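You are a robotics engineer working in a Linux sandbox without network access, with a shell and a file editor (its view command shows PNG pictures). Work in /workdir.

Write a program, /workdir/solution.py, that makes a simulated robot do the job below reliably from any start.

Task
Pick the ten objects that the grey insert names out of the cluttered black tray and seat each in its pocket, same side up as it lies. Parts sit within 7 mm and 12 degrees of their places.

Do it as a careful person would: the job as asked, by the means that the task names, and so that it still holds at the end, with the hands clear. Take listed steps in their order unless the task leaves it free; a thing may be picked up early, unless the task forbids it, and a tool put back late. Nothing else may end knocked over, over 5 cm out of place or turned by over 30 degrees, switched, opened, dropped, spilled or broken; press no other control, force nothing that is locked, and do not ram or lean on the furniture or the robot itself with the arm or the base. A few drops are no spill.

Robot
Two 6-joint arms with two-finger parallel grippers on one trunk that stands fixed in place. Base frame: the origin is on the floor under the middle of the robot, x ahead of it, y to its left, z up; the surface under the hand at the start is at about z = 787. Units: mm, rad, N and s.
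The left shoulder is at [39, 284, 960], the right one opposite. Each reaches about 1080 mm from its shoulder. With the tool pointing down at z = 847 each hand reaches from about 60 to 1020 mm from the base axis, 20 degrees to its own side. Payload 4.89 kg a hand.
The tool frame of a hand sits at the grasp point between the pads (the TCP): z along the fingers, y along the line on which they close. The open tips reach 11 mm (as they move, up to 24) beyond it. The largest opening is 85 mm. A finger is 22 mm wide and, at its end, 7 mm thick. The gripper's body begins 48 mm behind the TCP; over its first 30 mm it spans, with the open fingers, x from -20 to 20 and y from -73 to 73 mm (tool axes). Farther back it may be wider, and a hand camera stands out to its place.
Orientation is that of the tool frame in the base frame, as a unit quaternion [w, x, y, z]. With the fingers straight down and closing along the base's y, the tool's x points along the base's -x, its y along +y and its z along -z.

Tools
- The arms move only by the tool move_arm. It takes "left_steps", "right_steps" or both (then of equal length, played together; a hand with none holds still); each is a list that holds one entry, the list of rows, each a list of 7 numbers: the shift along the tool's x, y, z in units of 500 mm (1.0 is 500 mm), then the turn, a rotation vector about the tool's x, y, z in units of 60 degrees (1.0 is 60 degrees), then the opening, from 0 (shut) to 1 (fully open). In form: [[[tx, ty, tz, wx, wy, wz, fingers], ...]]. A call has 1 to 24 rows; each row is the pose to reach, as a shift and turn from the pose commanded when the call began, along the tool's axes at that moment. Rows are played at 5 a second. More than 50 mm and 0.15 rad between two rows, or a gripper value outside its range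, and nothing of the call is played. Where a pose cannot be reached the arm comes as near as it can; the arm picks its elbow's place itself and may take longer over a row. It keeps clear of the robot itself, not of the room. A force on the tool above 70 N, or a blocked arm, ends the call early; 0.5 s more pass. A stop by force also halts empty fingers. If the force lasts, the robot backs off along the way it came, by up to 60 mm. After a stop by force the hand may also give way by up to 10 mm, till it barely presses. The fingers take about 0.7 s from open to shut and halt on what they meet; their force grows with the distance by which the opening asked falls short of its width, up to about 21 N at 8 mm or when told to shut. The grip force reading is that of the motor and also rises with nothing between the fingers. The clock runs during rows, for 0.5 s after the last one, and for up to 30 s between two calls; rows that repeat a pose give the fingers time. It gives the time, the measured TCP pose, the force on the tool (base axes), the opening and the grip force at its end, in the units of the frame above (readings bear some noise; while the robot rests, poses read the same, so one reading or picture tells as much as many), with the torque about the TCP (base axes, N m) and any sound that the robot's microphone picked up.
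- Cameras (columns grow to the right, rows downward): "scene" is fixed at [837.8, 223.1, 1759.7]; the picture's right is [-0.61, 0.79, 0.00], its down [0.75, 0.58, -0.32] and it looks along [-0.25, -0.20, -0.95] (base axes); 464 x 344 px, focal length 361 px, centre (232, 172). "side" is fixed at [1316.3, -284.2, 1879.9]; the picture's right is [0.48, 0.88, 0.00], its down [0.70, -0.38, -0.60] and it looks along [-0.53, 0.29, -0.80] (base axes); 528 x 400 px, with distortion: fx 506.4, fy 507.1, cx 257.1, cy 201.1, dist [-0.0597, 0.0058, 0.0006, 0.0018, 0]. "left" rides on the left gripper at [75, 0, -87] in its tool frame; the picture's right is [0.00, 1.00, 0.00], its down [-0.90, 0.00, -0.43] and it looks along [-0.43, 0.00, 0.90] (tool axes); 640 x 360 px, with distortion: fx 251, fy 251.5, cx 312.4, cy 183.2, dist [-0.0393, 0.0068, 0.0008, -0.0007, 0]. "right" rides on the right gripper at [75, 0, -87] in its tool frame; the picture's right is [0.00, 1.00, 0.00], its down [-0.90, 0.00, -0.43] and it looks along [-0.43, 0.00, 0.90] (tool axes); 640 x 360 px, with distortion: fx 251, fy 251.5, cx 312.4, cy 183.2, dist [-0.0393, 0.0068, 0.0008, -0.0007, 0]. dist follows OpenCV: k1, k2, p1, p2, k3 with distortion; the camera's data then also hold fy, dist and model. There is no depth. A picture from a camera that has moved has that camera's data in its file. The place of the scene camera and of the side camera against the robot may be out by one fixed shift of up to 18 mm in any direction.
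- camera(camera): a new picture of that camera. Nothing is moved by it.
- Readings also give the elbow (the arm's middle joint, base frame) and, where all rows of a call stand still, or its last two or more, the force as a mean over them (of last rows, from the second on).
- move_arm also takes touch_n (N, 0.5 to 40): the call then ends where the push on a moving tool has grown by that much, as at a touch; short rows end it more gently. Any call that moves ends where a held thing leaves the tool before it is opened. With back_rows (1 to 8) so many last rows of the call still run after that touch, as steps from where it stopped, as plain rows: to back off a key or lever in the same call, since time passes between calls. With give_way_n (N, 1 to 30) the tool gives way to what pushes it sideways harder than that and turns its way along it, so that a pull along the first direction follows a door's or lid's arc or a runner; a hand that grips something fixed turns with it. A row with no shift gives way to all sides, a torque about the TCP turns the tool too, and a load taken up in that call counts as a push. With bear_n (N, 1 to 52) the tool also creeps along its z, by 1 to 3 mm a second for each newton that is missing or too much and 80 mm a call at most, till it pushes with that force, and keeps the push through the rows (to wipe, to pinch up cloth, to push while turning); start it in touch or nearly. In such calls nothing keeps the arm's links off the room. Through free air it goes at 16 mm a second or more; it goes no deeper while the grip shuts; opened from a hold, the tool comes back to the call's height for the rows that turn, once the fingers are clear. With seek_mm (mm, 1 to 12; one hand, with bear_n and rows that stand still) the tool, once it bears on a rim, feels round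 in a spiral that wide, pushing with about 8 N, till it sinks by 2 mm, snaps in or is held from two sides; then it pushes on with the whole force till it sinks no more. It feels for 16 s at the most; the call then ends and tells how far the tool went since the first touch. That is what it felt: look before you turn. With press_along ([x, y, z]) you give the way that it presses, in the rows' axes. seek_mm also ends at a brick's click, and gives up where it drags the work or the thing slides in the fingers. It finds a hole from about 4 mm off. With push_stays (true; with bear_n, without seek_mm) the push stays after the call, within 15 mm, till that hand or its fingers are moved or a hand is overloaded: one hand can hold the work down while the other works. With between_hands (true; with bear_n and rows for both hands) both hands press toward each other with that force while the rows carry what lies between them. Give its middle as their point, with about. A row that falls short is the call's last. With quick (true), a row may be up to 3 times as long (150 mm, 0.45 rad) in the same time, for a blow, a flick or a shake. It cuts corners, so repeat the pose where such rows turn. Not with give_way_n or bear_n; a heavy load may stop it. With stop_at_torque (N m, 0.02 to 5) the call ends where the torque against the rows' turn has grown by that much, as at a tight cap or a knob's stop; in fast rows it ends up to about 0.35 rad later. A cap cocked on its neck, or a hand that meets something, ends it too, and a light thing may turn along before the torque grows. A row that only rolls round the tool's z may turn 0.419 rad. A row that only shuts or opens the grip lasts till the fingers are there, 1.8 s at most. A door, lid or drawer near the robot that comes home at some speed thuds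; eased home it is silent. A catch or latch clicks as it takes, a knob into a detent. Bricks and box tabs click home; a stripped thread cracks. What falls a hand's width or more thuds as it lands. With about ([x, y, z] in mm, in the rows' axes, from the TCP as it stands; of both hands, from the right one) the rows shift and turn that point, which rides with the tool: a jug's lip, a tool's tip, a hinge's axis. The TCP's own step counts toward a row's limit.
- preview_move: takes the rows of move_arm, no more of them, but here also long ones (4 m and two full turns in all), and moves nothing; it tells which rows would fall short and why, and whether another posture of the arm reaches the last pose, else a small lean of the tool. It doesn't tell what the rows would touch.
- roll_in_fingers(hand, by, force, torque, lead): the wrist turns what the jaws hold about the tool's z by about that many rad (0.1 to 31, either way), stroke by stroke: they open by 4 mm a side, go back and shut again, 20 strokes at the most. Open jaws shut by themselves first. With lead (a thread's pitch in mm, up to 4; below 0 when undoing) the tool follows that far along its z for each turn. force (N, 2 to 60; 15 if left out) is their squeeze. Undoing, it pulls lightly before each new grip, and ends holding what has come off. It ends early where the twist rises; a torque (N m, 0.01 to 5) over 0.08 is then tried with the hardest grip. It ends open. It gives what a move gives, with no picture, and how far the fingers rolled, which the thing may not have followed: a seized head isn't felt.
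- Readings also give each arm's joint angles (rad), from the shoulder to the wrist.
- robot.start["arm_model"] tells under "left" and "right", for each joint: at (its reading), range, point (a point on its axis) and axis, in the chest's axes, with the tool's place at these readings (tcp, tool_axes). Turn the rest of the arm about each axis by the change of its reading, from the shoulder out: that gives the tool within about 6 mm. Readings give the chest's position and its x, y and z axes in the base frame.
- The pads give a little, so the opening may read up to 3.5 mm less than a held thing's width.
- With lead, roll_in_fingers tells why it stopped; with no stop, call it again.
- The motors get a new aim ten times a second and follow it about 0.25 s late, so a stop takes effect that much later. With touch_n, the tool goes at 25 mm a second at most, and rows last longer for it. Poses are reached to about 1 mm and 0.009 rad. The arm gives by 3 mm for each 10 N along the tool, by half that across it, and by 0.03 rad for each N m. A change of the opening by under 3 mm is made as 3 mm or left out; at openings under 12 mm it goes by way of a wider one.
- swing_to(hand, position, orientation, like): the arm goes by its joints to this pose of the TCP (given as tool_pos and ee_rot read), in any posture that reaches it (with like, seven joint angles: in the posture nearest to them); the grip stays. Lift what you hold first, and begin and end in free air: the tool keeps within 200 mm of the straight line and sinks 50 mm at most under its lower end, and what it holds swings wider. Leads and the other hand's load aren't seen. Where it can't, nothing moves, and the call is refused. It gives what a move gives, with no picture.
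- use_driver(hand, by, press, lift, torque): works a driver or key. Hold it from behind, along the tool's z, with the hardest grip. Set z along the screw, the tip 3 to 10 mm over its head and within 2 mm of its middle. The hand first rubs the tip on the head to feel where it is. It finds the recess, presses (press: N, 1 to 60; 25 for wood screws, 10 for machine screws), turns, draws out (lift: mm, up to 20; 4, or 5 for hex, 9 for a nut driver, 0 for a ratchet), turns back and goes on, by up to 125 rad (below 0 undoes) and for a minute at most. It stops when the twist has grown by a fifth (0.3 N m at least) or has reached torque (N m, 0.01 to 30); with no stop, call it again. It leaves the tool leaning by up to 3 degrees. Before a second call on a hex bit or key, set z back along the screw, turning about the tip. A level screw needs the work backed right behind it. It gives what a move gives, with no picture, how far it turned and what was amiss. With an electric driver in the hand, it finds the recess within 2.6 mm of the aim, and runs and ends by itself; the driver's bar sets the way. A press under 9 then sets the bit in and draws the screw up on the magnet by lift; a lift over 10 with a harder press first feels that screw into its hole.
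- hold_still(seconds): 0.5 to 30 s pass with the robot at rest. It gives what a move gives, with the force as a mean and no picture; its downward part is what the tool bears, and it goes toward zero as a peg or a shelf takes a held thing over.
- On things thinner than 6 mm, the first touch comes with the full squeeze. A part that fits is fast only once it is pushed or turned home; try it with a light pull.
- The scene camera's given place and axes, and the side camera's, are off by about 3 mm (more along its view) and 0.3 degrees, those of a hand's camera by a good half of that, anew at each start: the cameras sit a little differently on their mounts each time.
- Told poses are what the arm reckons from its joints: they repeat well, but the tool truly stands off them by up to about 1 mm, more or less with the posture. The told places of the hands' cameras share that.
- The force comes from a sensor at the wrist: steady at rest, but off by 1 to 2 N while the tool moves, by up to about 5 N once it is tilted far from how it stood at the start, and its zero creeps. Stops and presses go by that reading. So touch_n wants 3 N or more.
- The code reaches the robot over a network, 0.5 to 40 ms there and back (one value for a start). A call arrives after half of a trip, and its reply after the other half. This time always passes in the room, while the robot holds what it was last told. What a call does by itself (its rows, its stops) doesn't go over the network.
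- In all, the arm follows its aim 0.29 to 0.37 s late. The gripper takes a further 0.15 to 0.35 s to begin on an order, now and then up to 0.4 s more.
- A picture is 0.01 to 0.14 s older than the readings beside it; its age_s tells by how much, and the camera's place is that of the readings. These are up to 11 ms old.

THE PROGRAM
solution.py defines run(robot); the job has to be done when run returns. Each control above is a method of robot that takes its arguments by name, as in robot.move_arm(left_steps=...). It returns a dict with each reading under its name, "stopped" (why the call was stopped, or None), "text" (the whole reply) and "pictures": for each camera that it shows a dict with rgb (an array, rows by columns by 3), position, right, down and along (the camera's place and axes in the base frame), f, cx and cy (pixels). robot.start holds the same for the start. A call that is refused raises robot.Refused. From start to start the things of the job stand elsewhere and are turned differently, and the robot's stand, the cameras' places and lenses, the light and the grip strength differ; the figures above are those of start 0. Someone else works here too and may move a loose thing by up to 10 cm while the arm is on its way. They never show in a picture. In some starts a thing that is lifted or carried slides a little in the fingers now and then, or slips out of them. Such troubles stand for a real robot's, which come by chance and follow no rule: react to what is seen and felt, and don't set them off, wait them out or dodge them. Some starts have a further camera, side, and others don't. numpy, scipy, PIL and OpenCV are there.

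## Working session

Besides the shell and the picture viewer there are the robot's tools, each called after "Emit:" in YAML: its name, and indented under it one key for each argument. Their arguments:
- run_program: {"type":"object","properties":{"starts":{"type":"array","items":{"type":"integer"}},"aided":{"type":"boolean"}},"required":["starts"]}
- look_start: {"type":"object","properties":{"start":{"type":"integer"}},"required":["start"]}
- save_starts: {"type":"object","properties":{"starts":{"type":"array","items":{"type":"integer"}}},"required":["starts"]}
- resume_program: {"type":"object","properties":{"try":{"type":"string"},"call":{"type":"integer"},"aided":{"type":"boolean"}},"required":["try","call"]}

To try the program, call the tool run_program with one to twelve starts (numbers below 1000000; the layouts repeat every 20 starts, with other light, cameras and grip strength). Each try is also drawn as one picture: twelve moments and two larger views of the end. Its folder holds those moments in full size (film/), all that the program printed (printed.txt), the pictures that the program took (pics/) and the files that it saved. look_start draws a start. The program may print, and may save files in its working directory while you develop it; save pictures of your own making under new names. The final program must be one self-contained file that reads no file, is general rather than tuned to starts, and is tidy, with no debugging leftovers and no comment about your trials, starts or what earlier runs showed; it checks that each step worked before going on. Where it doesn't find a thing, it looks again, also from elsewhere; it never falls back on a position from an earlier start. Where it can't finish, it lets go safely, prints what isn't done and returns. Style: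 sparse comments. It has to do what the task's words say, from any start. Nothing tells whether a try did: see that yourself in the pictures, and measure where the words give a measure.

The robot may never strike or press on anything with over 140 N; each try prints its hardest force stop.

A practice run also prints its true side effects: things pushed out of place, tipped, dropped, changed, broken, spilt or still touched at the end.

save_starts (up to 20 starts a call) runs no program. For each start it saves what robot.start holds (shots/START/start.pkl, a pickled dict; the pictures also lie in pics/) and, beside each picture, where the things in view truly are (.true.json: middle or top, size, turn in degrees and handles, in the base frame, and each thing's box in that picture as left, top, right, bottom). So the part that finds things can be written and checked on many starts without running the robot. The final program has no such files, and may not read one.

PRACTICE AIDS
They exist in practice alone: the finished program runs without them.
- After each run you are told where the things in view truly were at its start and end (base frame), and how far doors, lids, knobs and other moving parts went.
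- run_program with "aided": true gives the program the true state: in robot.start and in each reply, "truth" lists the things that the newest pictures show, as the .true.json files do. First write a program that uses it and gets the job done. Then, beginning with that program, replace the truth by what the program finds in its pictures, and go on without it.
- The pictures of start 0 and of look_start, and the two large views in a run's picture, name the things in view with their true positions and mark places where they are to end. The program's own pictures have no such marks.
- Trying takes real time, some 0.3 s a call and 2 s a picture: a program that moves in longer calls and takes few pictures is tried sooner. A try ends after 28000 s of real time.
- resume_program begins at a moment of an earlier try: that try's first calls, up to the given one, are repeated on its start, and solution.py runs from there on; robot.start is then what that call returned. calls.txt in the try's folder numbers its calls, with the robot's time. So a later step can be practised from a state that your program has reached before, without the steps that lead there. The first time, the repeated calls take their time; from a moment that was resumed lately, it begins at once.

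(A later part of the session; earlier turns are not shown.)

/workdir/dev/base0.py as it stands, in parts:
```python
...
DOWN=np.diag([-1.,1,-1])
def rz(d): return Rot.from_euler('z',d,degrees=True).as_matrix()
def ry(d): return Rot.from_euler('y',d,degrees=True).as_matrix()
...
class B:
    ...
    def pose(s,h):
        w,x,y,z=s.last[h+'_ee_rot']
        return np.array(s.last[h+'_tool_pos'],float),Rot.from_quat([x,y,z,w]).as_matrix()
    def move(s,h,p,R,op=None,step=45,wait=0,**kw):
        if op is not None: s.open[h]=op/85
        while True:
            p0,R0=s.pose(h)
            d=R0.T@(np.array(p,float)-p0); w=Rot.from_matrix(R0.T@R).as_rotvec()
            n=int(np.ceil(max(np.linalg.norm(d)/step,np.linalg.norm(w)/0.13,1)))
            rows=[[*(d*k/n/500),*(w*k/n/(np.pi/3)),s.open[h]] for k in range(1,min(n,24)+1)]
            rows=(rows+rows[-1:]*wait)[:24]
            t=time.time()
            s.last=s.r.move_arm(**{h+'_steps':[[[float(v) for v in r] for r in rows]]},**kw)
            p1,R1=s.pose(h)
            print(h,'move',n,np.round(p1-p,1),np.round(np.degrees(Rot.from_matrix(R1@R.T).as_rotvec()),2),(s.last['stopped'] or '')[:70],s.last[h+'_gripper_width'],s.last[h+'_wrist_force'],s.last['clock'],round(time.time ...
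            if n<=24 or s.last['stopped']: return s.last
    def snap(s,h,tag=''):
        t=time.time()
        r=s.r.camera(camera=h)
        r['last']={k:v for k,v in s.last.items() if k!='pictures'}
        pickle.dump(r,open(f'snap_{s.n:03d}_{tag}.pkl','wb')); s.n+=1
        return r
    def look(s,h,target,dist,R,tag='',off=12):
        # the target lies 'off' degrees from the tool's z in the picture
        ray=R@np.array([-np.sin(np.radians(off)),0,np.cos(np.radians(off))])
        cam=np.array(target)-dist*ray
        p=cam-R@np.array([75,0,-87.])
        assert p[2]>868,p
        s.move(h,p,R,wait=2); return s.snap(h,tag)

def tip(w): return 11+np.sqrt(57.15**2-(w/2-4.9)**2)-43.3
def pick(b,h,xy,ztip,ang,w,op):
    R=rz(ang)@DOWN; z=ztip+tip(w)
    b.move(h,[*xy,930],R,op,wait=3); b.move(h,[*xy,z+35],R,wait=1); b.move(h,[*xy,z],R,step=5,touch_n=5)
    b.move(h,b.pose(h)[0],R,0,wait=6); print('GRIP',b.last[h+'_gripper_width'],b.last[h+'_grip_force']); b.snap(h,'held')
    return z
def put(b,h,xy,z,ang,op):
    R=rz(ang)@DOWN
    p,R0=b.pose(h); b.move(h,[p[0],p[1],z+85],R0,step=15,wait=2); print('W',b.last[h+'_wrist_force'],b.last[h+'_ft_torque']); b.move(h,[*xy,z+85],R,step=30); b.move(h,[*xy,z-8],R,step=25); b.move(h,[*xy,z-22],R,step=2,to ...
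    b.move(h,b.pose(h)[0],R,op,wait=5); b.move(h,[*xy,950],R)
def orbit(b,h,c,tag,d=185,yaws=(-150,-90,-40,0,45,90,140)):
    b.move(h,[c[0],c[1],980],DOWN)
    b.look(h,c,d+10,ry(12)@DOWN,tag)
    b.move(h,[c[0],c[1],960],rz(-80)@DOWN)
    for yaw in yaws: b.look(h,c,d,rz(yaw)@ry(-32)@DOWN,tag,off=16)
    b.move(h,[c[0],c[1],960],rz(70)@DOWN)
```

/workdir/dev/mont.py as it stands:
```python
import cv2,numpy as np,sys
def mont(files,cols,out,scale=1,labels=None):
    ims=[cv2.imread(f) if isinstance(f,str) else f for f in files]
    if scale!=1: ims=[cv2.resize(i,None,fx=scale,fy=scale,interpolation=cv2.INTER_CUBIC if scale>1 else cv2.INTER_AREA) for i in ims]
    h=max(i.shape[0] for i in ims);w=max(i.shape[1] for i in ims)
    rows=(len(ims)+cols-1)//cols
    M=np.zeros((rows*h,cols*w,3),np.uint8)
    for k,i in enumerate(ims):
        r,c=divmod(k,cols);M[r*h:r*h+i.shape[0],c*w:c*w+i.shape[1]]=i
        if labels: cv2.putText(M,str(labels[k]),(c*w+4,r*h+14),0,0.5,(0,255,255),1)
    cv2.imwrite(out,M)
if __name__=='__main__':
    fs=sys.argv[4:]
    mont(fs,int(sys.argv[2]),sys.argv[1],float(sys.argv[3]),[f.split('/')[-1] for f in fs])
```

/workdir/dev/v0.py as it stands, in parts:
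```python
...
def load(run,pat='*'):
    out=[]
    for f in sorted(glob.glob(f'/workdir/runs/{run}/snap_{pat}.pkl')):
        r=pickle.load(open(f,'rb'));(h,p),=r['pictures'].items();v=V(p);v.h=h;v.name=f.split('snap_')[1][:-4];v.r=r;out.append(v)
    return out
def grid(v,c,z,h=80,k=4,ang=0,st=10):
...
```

View /workdir/view/a.png

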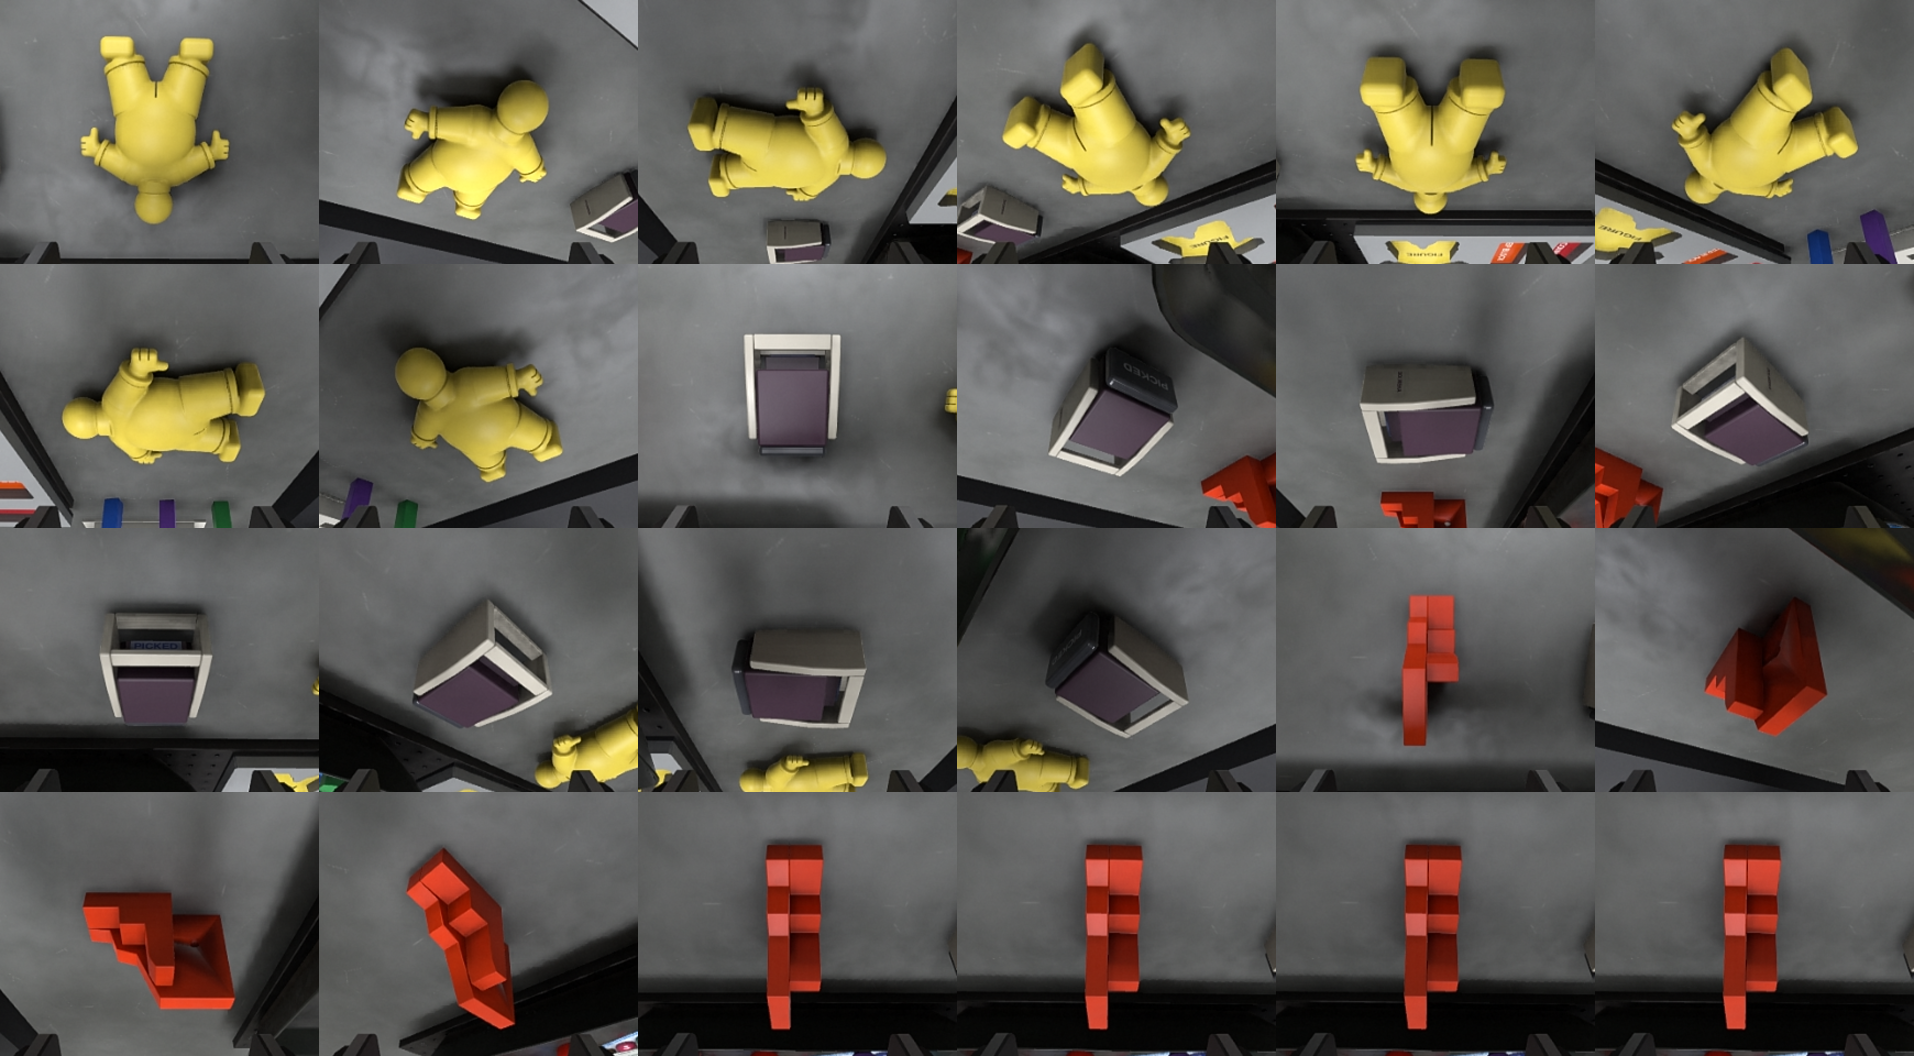

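View /workdir/view/b.png

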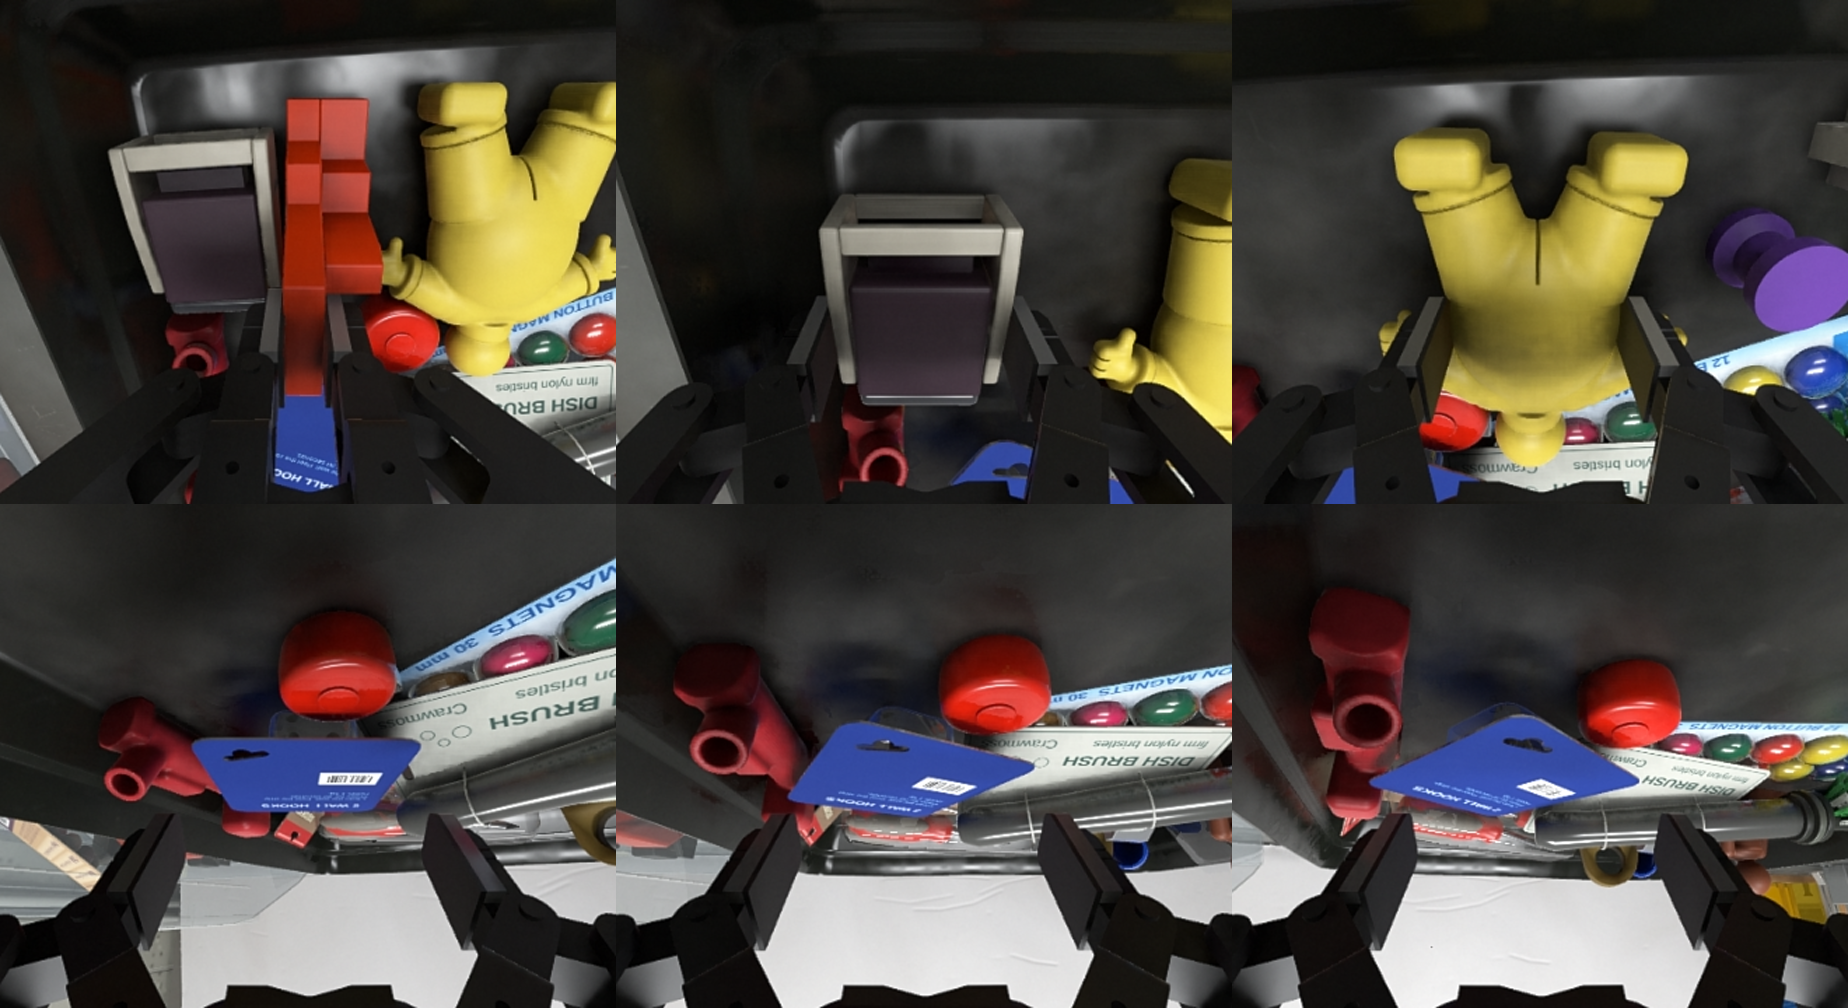

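```bash
cd /workdir/dev; tail -3 ../runs/005_start3/calls.txt | cut -c1-200; python3 -c "
from v0 import *
vs=load('005_start3','*pack')
mont([(255*(grid(v,(690,-306),803,ang=-29)/255.)**.6).astype(np.uint8) for v in vs],3,'../view/a.png')"
```

```text
98 160.1 s camera
99 161.8 s move_arm
100 161.9 s camera
```

View /workdir/view/a.png

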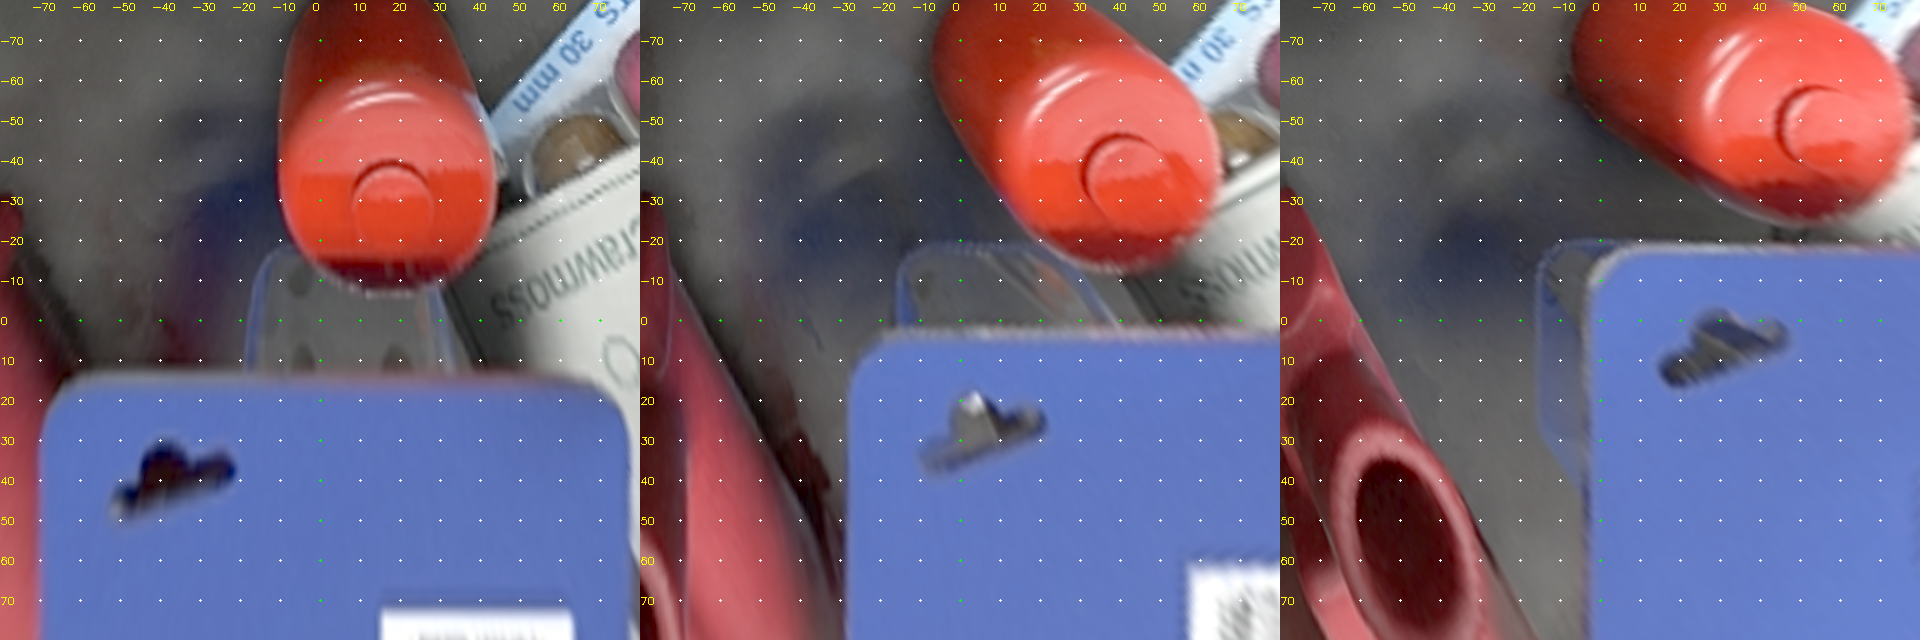

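```bash
cd /workdir; python3 - <<'E'
s=open('/workdir/dev/base0.py').read()
s=s.replace("            if n<=24 or","            if np.linalg.norm(p1-p)>4 and n<=24 and not s.last['stopped']: print('SHORT',[l for l in s.last['text'].split(chr(10)) if not l.startswith(('left_','right_','chest','clock'))],[k for k in s.last if not k.startswith(('left_','right_'))])\n            if n<=24 or")
open('/workdir/dev/base0.py','w').write(s)
E
cat dev/base0.py > solution.py; cat >> solution.py <<'E'
def tr(r,n):
    print('TRUTH',[t for t in r.get('truth',[]) if n in t['name']])
def run(robot):
    b=B(robot) if 'left_gripper_width' in robot.start else None
    if b is None:
        robot.start=robot.hold_still(seconds=0.5); b=B(robot)
    h='right'
    C=np.array([690,-306,803.]); Q=rz(-29)
    z=pick(b,h,(C+Q@[-72,11.5,0])[:2],812,-29,45,56); b.move(h,[*(C+Q@[-90,11.5,0])[:2],z+3],Q@DOWN,step=5); put(b,h,[430,-640],z,0,60)
    R=Q@ry(-45)@rz(-90)@DOWN; a=R[:,2]; n=Q@np.array([.707,0,.707]); E=C+Q@[-55,6,35]
    w=36; p=E+a*(22-tip(w))+n*(w/2-3)
    b.move(h,p-a*45+[0,0,70],R,w);b.move(h,p-a*45,R,wait=2); b.snap(h,'pinch')
    b.move(h,p,R,step=5,touch_n=4); tr(b.snap(h,'pinch'),'hook')
    b.move(h,p+[0,0,3],R,0,wait=6); tr(b.snap(h,'pinch'),'hook')
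    b.move(h,p+Q@[-35,0,10],R,step=5,wait=2); tr(b.snap(h,'pinch'),'hook')
    b.move(h,p+Q@[-35,0,80],R,step=8,wait=2); tr(b.snap(h,'pinch'),'hook'); b.snap('side','pinch')
    b.move(h,p+Q@[-35,0,135],R,step=20)
    R=ry(-45)@rz(-90)@DOWN; a=R[:,2]; n=np.array([.707,0,.707])
    P=np.array([420,-380,787.])
    def E(be): return P+ry(be)@[-93,0,35]
    p=E(45)+a*(22-24.5)
    b.move(h,p+[0,0,90],R,step=25); b.move(h,p+[0,0,12],R,step=20,wait=2); tr(b.snap(h,'pinch'),'hook'); b.move(h,p-[0,0,8],R,step=2,touch_n=3); tr(b.snap(h,'pinch'),'hook')
    d=b.pose(h)[0]-p
    b.move(h,p+d+n*8,R,36,wait=6); tr(b.snap(h,'pinch'),'hook')
    for be in (25,10,-4): b.move(h,E(be)+a*(22-24.5)+n*18+d,R,step=6)
    tr(b.snap(h,'pinch'),'hook')
    b.move(h,b.pose(h)[0]-a*45,R,step=10); tr(b.snap(h,'pinch'),'hook')
    b.move(h,b.pose(h)[0]+[0,0,80],R,85)
E
```

```text
(no output)
```

Emit:
resume_program:
  try: "005_start3"
  call: 99
  aided: true

```text
start 3: the program did not end by itself; ended at 18356 s after 16237 calls; force stops 0; side effects: hook pack is still touched; picture: runs/006_start3/film.png
truly, at the start (base frame, mm): toy figure middle [588.0, -219.0, 824.0], turned -93.0 degrees; printed step block middle [567.0, -300.0, 840.0], turned -94.0 degrees; wall hook pack middle [690.0, -306.0, 821.0], turned -119.0 degrees; pipe connector middle [687.0, -375.0, 828.0], turned -90.0 degrees; self-inking stamp middle [561.0, -351.0, 821.0], turned 89.0 degrees; round tape measure middle [638.0, -264.0, 815.0], turned -90.0 degrees; hex prism middle [567.0, -69.0, 820.0], turned 0.0 degrees; spool middle [567.0, -132.0, 821.0], turned -90.0 degrees; cross block middle [526.0, -100.0, 818.0], turned -90.0 degrees; printed statuette middle [753.0, -61.0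, 846.0], turned -90.0 degrees; kit insert middle [690.0, 170.0, 809.0], turned -90.0 degrees; stamp grip middle [576.0, -351.0, 820.0], slid to -0.0 (shut 0.0, open 11.0); dish brush middle [701.0, -153.0, 841.0], turned -71.0 degrees; square peg middle [430.0, 302.0, 822.0], turned -78.0 degrees; magnet pack middle [673.0, -151.0, 809.0], turned -70.0 degrees; empty blister middle [845.0, -22.0, 840.0], turned -90.0 degrees
truly, at the end (base frame, mm): toy figure middle [371.0, 109.0, 808.0], turned -91.0 degrees; printed step block middle [370.0, -220.0, 825.0], turned -90.0 degrees; wall hook pack middle [461.0, -363.0, 918.0], turned -97.0 degrees; pipe connector middle [688.0, -374.0, 828.0], turned -91.0 degrees; self-inking stamp middle [371.0, -60.0, 805.0], turned 90.0 degrees; round tape measure middle [436.0, -640.0, 800.0], turned -61.0 degrees; hex prism middle [567.0, -69.0, 820.0], turned 0.0 degrees; spool middle [567.0, -132.0, 821.0], turned -90.0 degrees; cross block middle [526.0, -100.0, 818.0], turned -90.0 degrees; printed statuette middle [753.0, -61.0, 846.0], turned -90.0 degrees; square peg middle [355.0, 306.0, 822.0], turned -84.0 degrees; square peg middle [430.0, 302.0, 822.0], turned -78.0 degrees; square peg middle [280.0, 310.0, 822.0], turned -90.0 degrees; stamp grip middle [385.0, -60.0, 805.0], slid to -0.0 (shut 0.0, open 11.0); magnet pack middle [673.0, -151.0, 809.0], turned -70.0 degrees; picking tray middle [719.0, -214.0, 831.0], turned -90.0 degrees
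truly, parts that move: stamp grip slides from 0 (shut) to 11 (open) mm: -0 at the start, -0 to -0 on the way, -0 at the end
23.8 2.35
right move 59 [ 55.4  27.1 100.3] [ 0.29 -0.17 -6.64]  0.8 [-0.8, 1.8, 0.2] 18324.9 2.12
right move 59 [ 55.4  27.1 100.3] [ 0.29 -0.17 -6.64]  0.8 [-0.8, 2.0, 0.0] 18326.0 1.81
right move 59 [ 55.4  27.1 100.3] [ 0.29 -0.17 -6.64]  0.8 [-0.6, 1.6, 0.2] 18327.2 1.6
right move 59 [ 55.4  27.1 100.3] [ 0.29 -0.17 -6.64]  0.8 [-0.8, 2.2, 0.2] 18328.3 2.24
right move 59 [ 55.4  27.1 100.3] [ 0.29 -0.17 -6.64]  0.8 [-0.5, 1.7, 0.1] 18329.4 2.2
right move 59 [ 55.4  27.1 100.3] [ 0.29 -0.17 -6.64]  0.8 [-1.1, 1.8, 0.3] 18330.5 1.74
right move 59 [ 55.4  27.1 100.3] [ 0.29 -0.17 -6.64]  0.8 [-0.6, 1.7, 0.3] 18331.6 2.21
right move 59 [ 55.4  27.1 100.3] [ 0.29 -0.17 -6.64]  0.8 [-0.7, 1.9, 0.3] 18332.8 1.96
right move 59 [ 55.4  27.1 100.3] [ 0.29 -0.17 -6.64]  0.8 [-0.9, 1.9, 0.3] 18333.9 2.16
right move 59 [ 55.4  27.1 100.3] [ 0.29 -0.17 -6.64]  0.8 [-0.6, 1.9, 0.1] 18335.0 1.62
right move 59 [ 55.4  27.1 100.3] [ 0.29 -0.17 -6.64]  0.8 [-0.8, 1.7, 0.4] 18336.1 1.54
right move 59 [ 55.4  27.1 100.3] [ 0.29 -0.17 -6.64]  0.8 [-1.0, 2.0, 0.1] 18337.2 1.95
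right move 59 [ 55.4  27.1 100.3] [ 0.29 -0.17 -6.64]  0.8 [-0.7, 1.8, 0.2] 18338.4 1.97
right move 59 [ 55.4  27.1 100.3] [ 0.29 -0.17 -6.64]  0.8 [-0.6, 1.6, 0.0] 18339.5 1.97
right move 59 [ 55.4  27.1 100.3] [ 0.29 -0.17 -6.64]  0.8 [-0.7, 1.8, 0.3] 18340.6 2.1
right move 59 [ 55.4  27.1 100.3] [ 0.29 -0.17 -6.64]  0.8 [-0.7, 1.8, 0.0] 18341.7 2.07
right move 59 [ 55.4  27.1 100.3] [ 0.29 -0.17 -6.64]  0.8 [-0.8, 1.7, -0.2] 18342.8 2.04
right move 59 [ 55.4  27.1 100.3] [ 0.29 -0.17 -6.64]  0.8 [-0.8, 1.8, 0.5] 18344.0 2.05
right move 59 [ 55.4  27.1 100.3] [ 0.29 -0.17 -6.64]  0.8 [-1.1, 1.5, 0.4] 18345.1 2.03
right move 59 [ 55.4  27.1 100.3] [ 0.29 -0.17 -6.64]  0.8 [-0.9, 1.7, 0.1] 18346.2 1.98
right move 59 [ 55.4  27.1 100.3] [ 0.29 -0.17 -6.64]  0.8 [-1.0, 1.7, 0.4] 18347.3 1.95
right move 59 [ 55.4  27.1 100.3] [ 0.29 -0.17 -6.64]  0.8 [-0.7, 1.7, 0.4] 18348.4 1.84
right move 59 [ 55.4  27.1 100.3] [ 0.29 -0.17 -6.64]  0.8 [-1.0, 1.8, 0.1] 18349.5 2.08
right move 59 [ 55.4  27.1 100.3] [ 0.29 -0.17 -6.64]  0.8 [-1.0, 1.9, 0.0] 18350.7 2.09
right move 59 [ 55.4  27.1 100.3] [ 0.29 -0.17 -6.64]  0.8 [-0.8, 1.9, 0.2] 18351.8 2.22
right move 59 [ 55.4  27.1 100.3] [ 0.29 -0.17 -6.64]  0.8 [-1.0, 1.9, 0.0] 18352.9 2.16
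right move 59 [ 55.4  27.1 100.3] [ 0.29 -0.17 -6.64]  0.8 [-0.9, 2.0, 0.3] 18354.0 2.18
right move 59 [ 55.4  27.1 100.3] [ 0.29 -0.17 -6.64]  0.8 [-1.0, 1.9, 0.3] 18355.2 2.14
```

```bash
cd /workdir; head -45 runs/006_start3/printed.txt | cut -c1-520; ls runs/006_start3 | head -30; sed -n 125,135p runs/006_start3/calls.txt
```

```text
right move 9 [-0.5 -0.3  0. ] [ 0.11 -0.03  0.29]  56.5 [0.9, 0.6, -0.3] 164.9 2.29
right move 2 [-0.5 -0.2 -0.4] [ 0.    0.   -0.18]  56.5 [0.9, 0.1, -0.5] 166.3 1.25
right move 7 [ 0.6 -0.1  0.4] [ 0.11 -0.03 -0.18]  56.5 [0.5, 0.4, 0.3] 168.4 2.21
right move 1 [ 0.  -0.1  0. ] [-0.36 -0.02  0.29]  44.3 [0.5, -0.1, 0.2] 170.5 3.34
GRIP 44.3 36.8
right move 4 [0.  0.3 0.1] [ 0.11 -0.03 -0.18]  44.3 [1.0, 0.0, -0.9] 172.1 1.8
right move 6 [ 0.2  0.  -0.3] [0. 0. 0.]  44.3 [0.6, -0.3, -1.7] 174.4 3.32
W [0.6, -0.3, -1.7] [0.04, 0.08, -0.02]
right move 15 [ 0.7 -0.4  0.5] [-0.11  0.    0.11]  44.3 [0.5, 0.5, -0.9] 178.1 5.54
right move 4 [0.  0.8 0.2] [-0.11  0.    0.11]  44.3 [0.6, 0.1, -0.4] 179.6 1.47
right move 8 [0.2 0.3 7. ] [-0.11  0.    0.11] stopped in row 6 (right hand): the force on the tool changed by as muc 44.3 [0.4, -0.1, 1.2] 181.4 2.37
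right move 1 [0.  0.  0.1] [0.34 0.11 0.11]  60.1 [0.8, 0.0, 0.3] 183.3 1.64
right move 3 [-0.3  0.  -0.4] [-0.11  0.   -0.46]  60.1 [0.8, 0.7, -0.6] 184.7 0.88
right move 17 [-0.9  0.1  0.3] [-0.01 -0.04  0.13]  35.9 [-0.4, 0.9, -0.8] 188.8 3.84
right move 2 [-0.4  0.3  0.2] [ 0.01 -0.16  0.22]  35.9 [0.4, 1.2, 0.1] 190.3 1.38
right move 10 [-0.6  0.1  0.7] [ 0.05  0.03 -0.42]  35.9 [0.2, 2.0, -0.3] 193.1 3.08
TRUTH [{'name': 'wall hook pack', 'centre': [690.0, -306.0, 821.0], 'size': [92.0, 110.0, 36.0], 'yaw': -119.0, 'tilt': 0, 'foot_top_z': [803.0, 838.0]}]
right move 1 [ 1.2 -0.   4.6] [-0.83 -1.59  0.03]  14.1 [1.3, 0.1, 9.5] 195.2 3.72
SHORT ["right joints allow a turn about the tool's z of: [0.873, -5.061]"] ['stopped', 'text', 'clock', "right joints allow a turn about the tool's z of", 'chest position', 'chest axes', 'truth', 'pictures']
TRUTH [{'name': 'wall hook pack', 'centre': [695.0, -308.0, 825.0], 'size': [92.0, 110.0, 36.0], 'yaw': -119.0, 'tilt': 8, 'foot_top_z': [799.0, 850.0]}]
right move 8 [ 1.  -1.5  0.7] [-0.14 -0.12  0.16]  13.7 [3.0, -1.8, 9.1] 198.0 6.72
TRUTH [{'name': 'wall hook pack', 'centre': [663.0, -292.0, 826.0], 'size': [92.0, 110.0, 36.0], 'yaw': -119.0, 'tilt': 11, 'foot_top_z': [798.0, 854.0]}]
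right move 9 [ 0.8 -0.6 -4.6] [0.76 1.79 0.04]  0.8 [-0.1, 1.8, -1.7] 201.0 5.19
SHORT ["right joints allow a turn about the tool's z of: [0.873, -5.061]"] ['stopped', 'text', 'clock', "right joints allow a turn about the tool's z of", 'chest position', 'chest axes', 'truth', 'pictures']
TRUTH [{'name': 'wall hook pack', 'centre': [644.0, -281.0, 871.0], 'size': [92.0, 110.0, 36.0], 'yaw': -119.0, 'tilt': 47, 'foot_top_z': [819.0, 924.0]}]
right move 3 [-0.2  0.5  0.6] [0.04 0.28 0.19]  0.8 [0.7, 1.4, -0.6] 202.4 2.57
right move 11 [55.2 27.3  2.3] [ 0.29 -0.17 -6.64]  0.8 [0.4, 1.3, -1.3] 204.9 4.9
SHORT ["right hand out of reach, approached as far as the arm can: row 9 (row 9: the arm would meet the robot's body; short by 12.0 mm and 0.017 rad)", "right joints allow a turn about the tool's z of: [1.571, -4.538]"] ['stopped', 'text', 'clock', 'right hand out of reach, approached as far as the arm can', "right joints allow a turn about the tool's z of", 'chest position', 'chest axes', 'truth', 'pictures']
right move 6 [55.4 27.1 80.3] [ 0.29 -0.17 -6.64]  0.8 [0.5, 1.2, -1.1] 205.8 1.13
SHORT ["right hand out of reach, approached as far as the arm can: row 1 (row 1: the arm would meet the robot's body; short by 17.0 mm and 0.017 rad)", "right joints allow a turn about the tool's z of: [1.571, -4.538]"] ['stopped', 'text', 'clock', 'right hand out of reach, approached as far as the arm can', "right joints allow a turn about the tool's z of", 'chest position', 'chest axes', 'truth', 'pictures']
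TRUTH [{'name': 'wall hook pack', 'centre': [460.0, -363.0, 919.0], 'size': [92.0, 110.0, 36.0], 'yaw': -97.0, 'tilt': 45, 'foot_top_z': [867.0, 970.0]}]
right move 59 [ 55.4  27.1 100.3] [ 0.29 -0.17 -6.64]  0.8 [0.8, 1.4, -0.8] 207.0 2.43
right move 59 [ 55.4  27.1 100.3] [ 0.29 -0.17 -6.64]  0.8 [0.4, 1.4, -1.0] 208.1 2.43
right move 59 [ 55.4  27.1 100.3] [ 0.29 -0.17 -6.64]  0.8 [0.6, 1.3, -0.9] 209.2 1.68
right move 59 [ 55.4  27.1 100.3] [ 0.29 -0.17 -6.64]  0.8 [0.1, 1.2, -1.2] 210.3 1.74
right move 59 [ 55.4  27.1 100.3] [ 0.29 -0.17 -6.64]  0.8 [0.2, 1.4, -1.3] 211.5 1.7
right move 59 [ 55.4  27.1 100.3] [ 0.29 -0.17 -6.64]  0.8 [0.3, 1.5, -1.2] 212.6 2.47
right move 59 [ 55.4  27.1 100.3] [ 0.29 -0.17 -6.64]  0.8 [0.5, 1.2, -1.2] 213.7 2.96
right move 59 [ 55.4  27.1 100.3] [ 0.29 -0.17 -6.64]  0.8 [0.4, 1.1, -1.1] 214.8 2.49
right move 59 [ 55.4  27.1 100.3] [ 0.29 -0.17 -6.64]  0.8 [0.4, 1.4, -1.2] 216.0 2.63
right move 59 [ 55.4  27.1 100.3] [ 0.29 -0.17 -6.64]  0.8 [0.5, 1.0, -1.0] 217.1 2.46
right move 59 [ 55.4  27.1 100.3] [ 0.29 -0.17 -6.64]  0.8 [0.2, 1.3, -1.0] 218.2 2.43
right move 59 [ 55.4  27.1 100.3] [ 0.29 -0.17 -6.64]  0.8 [0.5, 1.4, -1.1] 219.3 2.4
right move 59 [ 55.4  27.1 100.3] [ 0.29 -0.17 -6.64]  0.8 [0.5, 1.4, -1.2] 220.4 1.93
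right move 59 [ 55.4  27.1 100.3] [ 0.29 -0.17 -6.64]  0.8 [0.7, 1.4, -1.1] 221.6 1.99
calls.txt
film
film.png
pics
printed.txt
snap_000_held.pkl
snap_001_pinch.pkl
snap_002_pinch.pkl
snap_003_pinch.pkl
snap_004_pinch.pkl
snap_005_pinch.pkl
snap_006_pinch.pkl
snap_007_pinch.pkl
solution.py
125 204.9 s move_arm
126 205.8 s move_arm
127 205.9 s camera
128 207.0 s move_arm
129 208.1 s move_arm
130 209.2 s move_arm
131 210.3 s move_arm
132 211.5 s move_arm
133 212.6 s move_arm
134 213.7 s move_arm
135 214.8 s move_arm
```

```bash
cd /workdir; head -60 runs/006_start3/printed.txt > /tmp/p; mv /tmp/p runs/006_start3/printed.txt; python3 - <<'E'
s=open('/workdir/dev/base0.py').read()
s=s.replace("        while True:\n","        for _ in range(3):\n            s.calls+=1\n            if s.calls>160 or s.last['clock']-s.t0>400: raise RuntimeError('budget')\n")
s=s.replace("s.n=0;","s.n=0; s.calls=0; s.t0=robot.start['clock'];")
open('/workdir/dev/base0.py','w').write(s)
E
grep -n "while\|budget" dev/base0.py; cd dev; python3 -c "
from v0 import *
vs=load('006_start3')
mont([(255*(vs[k].rgb[:,100:540,::-1]/255.)**.7).astype(np.uint8) for k in (0,1,2,4,5,7)],3,'/workdir/view/b.png',1.45)"
```

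```text
17:            if s.calls>160 or s.last['clock']-s.t0>400: raise RuntimeError('budget')
```

View /workdir/view/b.png

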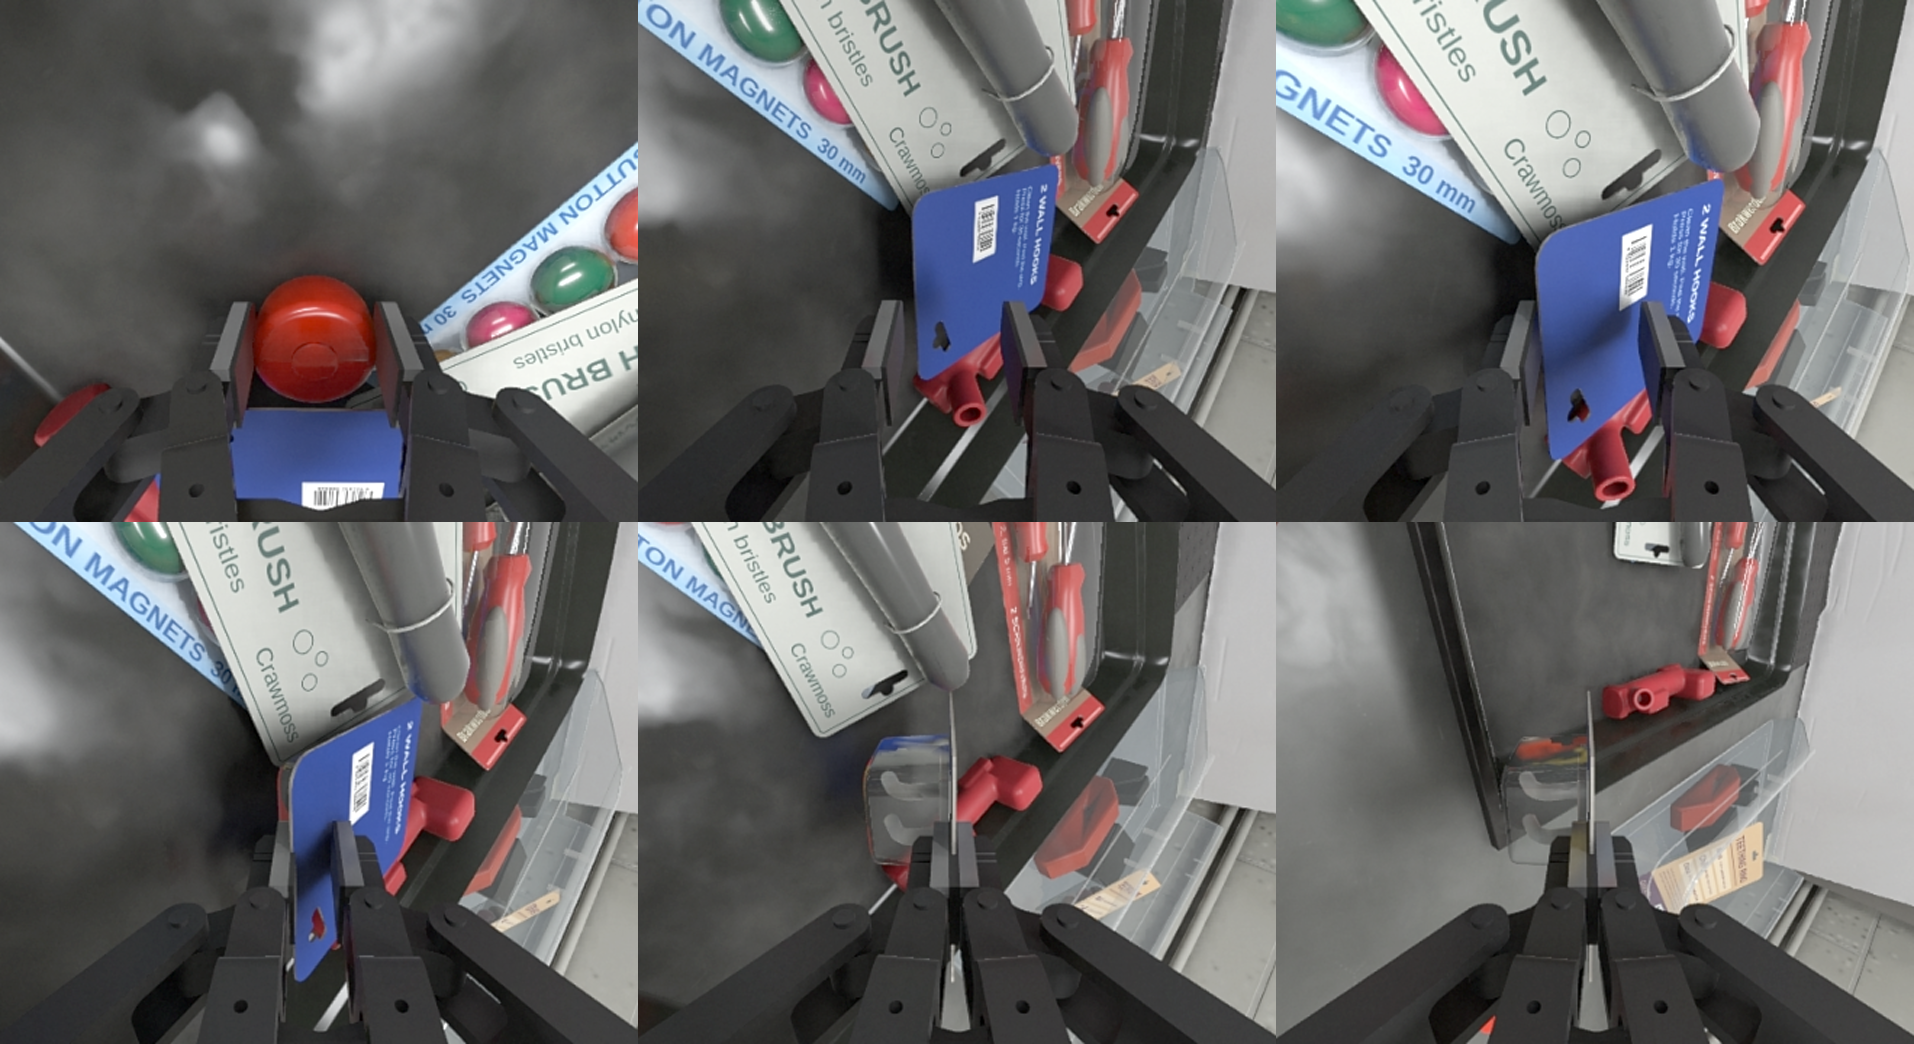

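```bash
cd /workdir; cat dev/base0.py > solution.py; cat >> solution.py <<'E'
def run(robot):
    b=B(robot); I=np.array([840,270,819.])
    b.move('right',[470,-350,880],DOWN,wait=2); b.snap('right','fing')
    b.move('left',[470,150,880],DOWN,wait=2); b.snap('left','fing')
    for dx,dy,d,yaw,tilt in[(-100,0,280,0,0),(40,0,230,0,-25),(-80,0,220,70,0),(-80,0,220,-70,0),(-60,0,220,-140,0)]:
        b.look('left',I+[dx,dy,0],d,rz(yaw)@ry(tilt)@DOWN,'ins')
    h='left'
    b.move(h,[850,100,960],DOWN)
    R=ry(-15)@DOWN; p=np.array([908,39,843])-R[:,2]*tip(48)
    b.move(h,p+[0,0,70],R,66); b.move(h,p,R,step=5,touch_n=5); b.move(h,b.pose(h)[0],R,0,wait=6); b.snap(h,'held')
    p=b.pose(h)[0]; b.move(h,p+[0,0,95],R,step=15); q=p+[-400,90,0]; b.move(h,q+[0,0,95],R); b.move(h,q-[0,0,8],R); b.move(h,q-[0,0,22],R,step=2,touch_n=3); b.move(h,b.pose(h)[0],R,85,wait=5); b.move(h,q+[0,0,100],R)
    h='right'
    z=pick(b,h,[837-17,-275+3],824,0,30,44); put(b,h,[483,-60],z,0,50)
    # tray wall, right side
    for y in(-292,-302,-312,-322):
        b.move(h,[830,y,895],DOWN,0,wait=1); b.move(h,[830,y,820],DOWN,step=5,touch_n=3); print('WALL',y,b.pose(h)[0]-[0,0,24.3],b.last[h+'_wrist_force'])
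        b.move(h,[830,y,895],DOWN)
    b.move(h,[450,-650,1050],DOWN,85)
    orbit(b,'left',[503,129,835],'stat')
    orbit(b,'left',[500,-63,810],'conn',d=200)
E
```

```text
(no output)
```

Emit:
run_program:
  starts: [1]
  aided: true

```text
start 1: the program ran to its end; ended at 141 s after 87 calls; force stops 0; side effects: teether pack was pushed out of place; picture: runs/007_start1/film.png
truly, at the start (base frame, mm): toy figure middle [738.0, -120.0, 824.0], turned -93.0 degrees; printed step block middle [717.0, -200.0, 840.0], turned -94.0 degrees; wall hook pack middle [840.0, -206.0, 821.0], turned -119.0 degrees; pipe connector middle [837.0, -275.0, 828.0], turned -90.0 degrees; self-inking stamp middle [711.0, -251.0, 821.0], turned 89.0 degrees; round tape measure middle [788.0, -164.0, 815.0], turned -90.0 degrees; hex prism middle [717.0, 31.0, 820.0], turned 0.0 degrees; spool middle [717.0, -32.0, 821.0], turned -90.0 degrees; cross block middle [676.0, 0.0, 818.0], turned -90.0 degrees; printed statuette middle [903.0, 39.0, 846.0], turned -90.0 degrees; stamp grip middle [725.0, -252.0, 820.0], slid to -0.0 (shut 0.0, open 11.0); square peg middle [505.0, 406.0, 822.0], turned -84.0 degrees; square peg middle [580.0, 402.0, 822.0], turned -78.0 degrees; square peg middle [430.0, 410.0, 822.0], turned -90.0 degrees; picking tray middle [869.0, -114.0, 831.0], turned -90.0 degrees; dish brush middle [851.0, -53.0, 841.0], turned -71.0 degrees
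truly, at the end (base frame, mm): toy figure middle [738.0, -120.0, 824.0], turned -93.0 degrees; printed step block middle [717.0, -201.0, 840.0], turned -94.0 degrees; wall hook pack middle [843.0, -202.0, 821.0], turned -104.0 degrees; pipe connector middle [501.0, -53.0, 812.0], turned -90.0 degrees; self-inking stamp middle [711.0, -252.0, 821.0], turned 89.0 degrees; round tape measure middle [788.0, -165.0, 815.0], turned -90.0 degrees; hex prism middle [717.0, 30.0, 820.0], turned 0.0 degrees; spool middle [717.0, -33.0, 821.0], turned -90.0 degrees; cross block middle [676.0, -1.0, 818.0], turned -90.0 degrees; printed statuette middle [502.0, 129.0, 831.0], turned -90.0 degrees; stamp grip middle [726.0, -252.0, 820.0], slid to -0.0 (shut 0.0, open 11.0); magnet pack middle [823.0, -51.0, 809.0], turned -70.0 degrees; dish brush middle [850.0, -53.0, 841.0], turned -71.0 degrees; picking tray middle [869.0, -115.0, 831.0], turned -90.0 degrees; felt pad box middle [903.0, -82.0, 817.0], turned -71.0 degrees
truly, parts that move: stamp grip slides from 0 (shut) to 11 (open) mm: -0 at the start, -0 to -0 on the way, -0 at the end
0.7] [ 0.    0.11 -0.11] stopped in row 5 (right hand): the force on the tool changed by as muc 0.0 [-0.3, 1.0, 0.4] 79.0 2.66
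WALL -312 [ 829.  -310.8  856.4] [-0.3, 1.0, 0.4]
right move 1 [ 0.8 -1.2  0.5] [-0.23 -0.23 -0.11]  0.0 [-0.6, -0.1, -0.8] 79.9 1.55
right move 1 [-0.8  0.   0.3] [0.   0.23 0.34]  0.0 [0.4, 0.4, 0.0] 80.9 1.05
right move 16 [-0.2  0.7 65.9] [0.   0.23 0.34] stopped in row 4 (right hand): the force on the tool changed by as muc 0.0 [-0.1, 0.4, 2.1] 82.3 2.12
WALL -322 [ 829.8 -321.3  861.6] [-0.1, 0.4, 2.1]
right move 1 [ 0.  -0.8 -0.2] [ 0.23 -0.34 -0.23]  0.0 [0.4, -0.2, 0.1] 83.2 1.05
right move 12 [-0.1  0.5  2.1] [-0.11 -0.34 -0.11]  85.1 [1.1, 0.4, 0.6] 86.2 3.0
left move 3 [ 0.2  0.2 -0.1] [-0.11  0.34  0.  ]  85.1 [-0.3, 0.1, 0.6] 87.5 1.55
left move 2 [0.3 0.5 0.1] [ 0.   -0.29  0.  ]  85.1 [0.1, 0.1, 0.9] 88.9 1.22
left move 11 [-0.1 -0.3  0.4] [ 0.18 -0.15  0.23]  85.1 [0.1, -0.7, 0.3] 91.8 2.29
left move 11 [-0.4  0.  -0.1] [-0.04  0.06 -0.22]  85.1 [0.1, 0.8, -0.4] 95.1 3.17
left move 9 [-0.4  0.3 -0.2] [-0. -0. -0.]  85.1 [0.4, -0.4, -1.2] 98.0 2.3
left move 7 [ 0.9 -0.4  0.4] [0.18 0.08 0.03]  85.1 [1.1, -1.1, -0.3] 100.5 2.17
left move 6 [ 0.1 -0.6 -0.3] [-0.14 -0.16  0.08]  85.1 [1.0, -1.8, 0.9] 102.8 1.83
left move 7 [-0.2  0.5  0. ] [-0.1   0.19 -0.12]  85.1 [0.4, -1.5, 2.8] 105.3 2.04
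left move 7 [ 0.2 -0.5 -0.5] [ 0.02 -0.07  0.23]  85.1 [0.6, -0.9, 2.6] 107.8 1.94
left move 7 [-0.2  0.3 -0.1] [ 0.11 -0.15 -0.2 ]  85.1 [-0.2, 0.1, 1.7] 110.3 2.02
left move 11 [-0.4 -0.1  1.1] [ 0.07 -0.09 -0.2 ]  85.1 [0.6, 0.1, 0.7] 113.2 2.54
left move 10 [ 1.1 -0.5 -0.7] [0.23 0.34 0.  ]  85.1 [0.0, -0.1, 0.5] 115.8 2.93
left move 2 [0.1 0.7 0.1] [-0.34  0.05  0.04]  85.1 [0.0, 0.3, 0.9] 117.3 1.34
left move 11 [-0.2  0.2  0.6] [ 0.09 -0.07  0.39]  85.1 [0.2, 0.0, 0.4] 120.2 2.41
left move 11 [ 0.2 -0.4 -0.4] [-0.23  0.04 -0.03]  85.1 [0.1, 0.9, -1.0] 123.4 2.97
left move 9 [-0.2 -0.4  0.1] [ 0.08  0.14 -0.38]  85.1 [0.1, -0.1, -1.3] 126.3 2.37
left move 7 [-0.1 -0.   0.1] [-0.15 -0.42  0.12]  85.1 [0.8, -1.6, -0.3] 128.8 1.98
left move 6 [0.1 0.2 0. ] [-0.11  0.09 -0.03]  85.1 [0.9, -1.5, 1.1] 131.1 1.82
left move 7 [ 0.3 -0.5 -0.4] [0.5  0.01 0.28]  85.1 [0.8, -1.7, 1.7] 133.6 2.19
left move 7 [ 0.3 -0.1 -0.1] [-0.23  0.12 -0.13]  85.1 [0.2, -0.7, 2.6] 136.1 2.14
left move 7 [ 0.2  1.7 -0.1] [-0.7   0.55 -1.67]  85.1 [0.3, 0.1, 1.7] 138.6 2.01
left move 10 [0.6 0.3 0.1] [0.03 0.16 0.21]  85.1 [-0.1, -0.2, 0.3] 141.3 2.58
```

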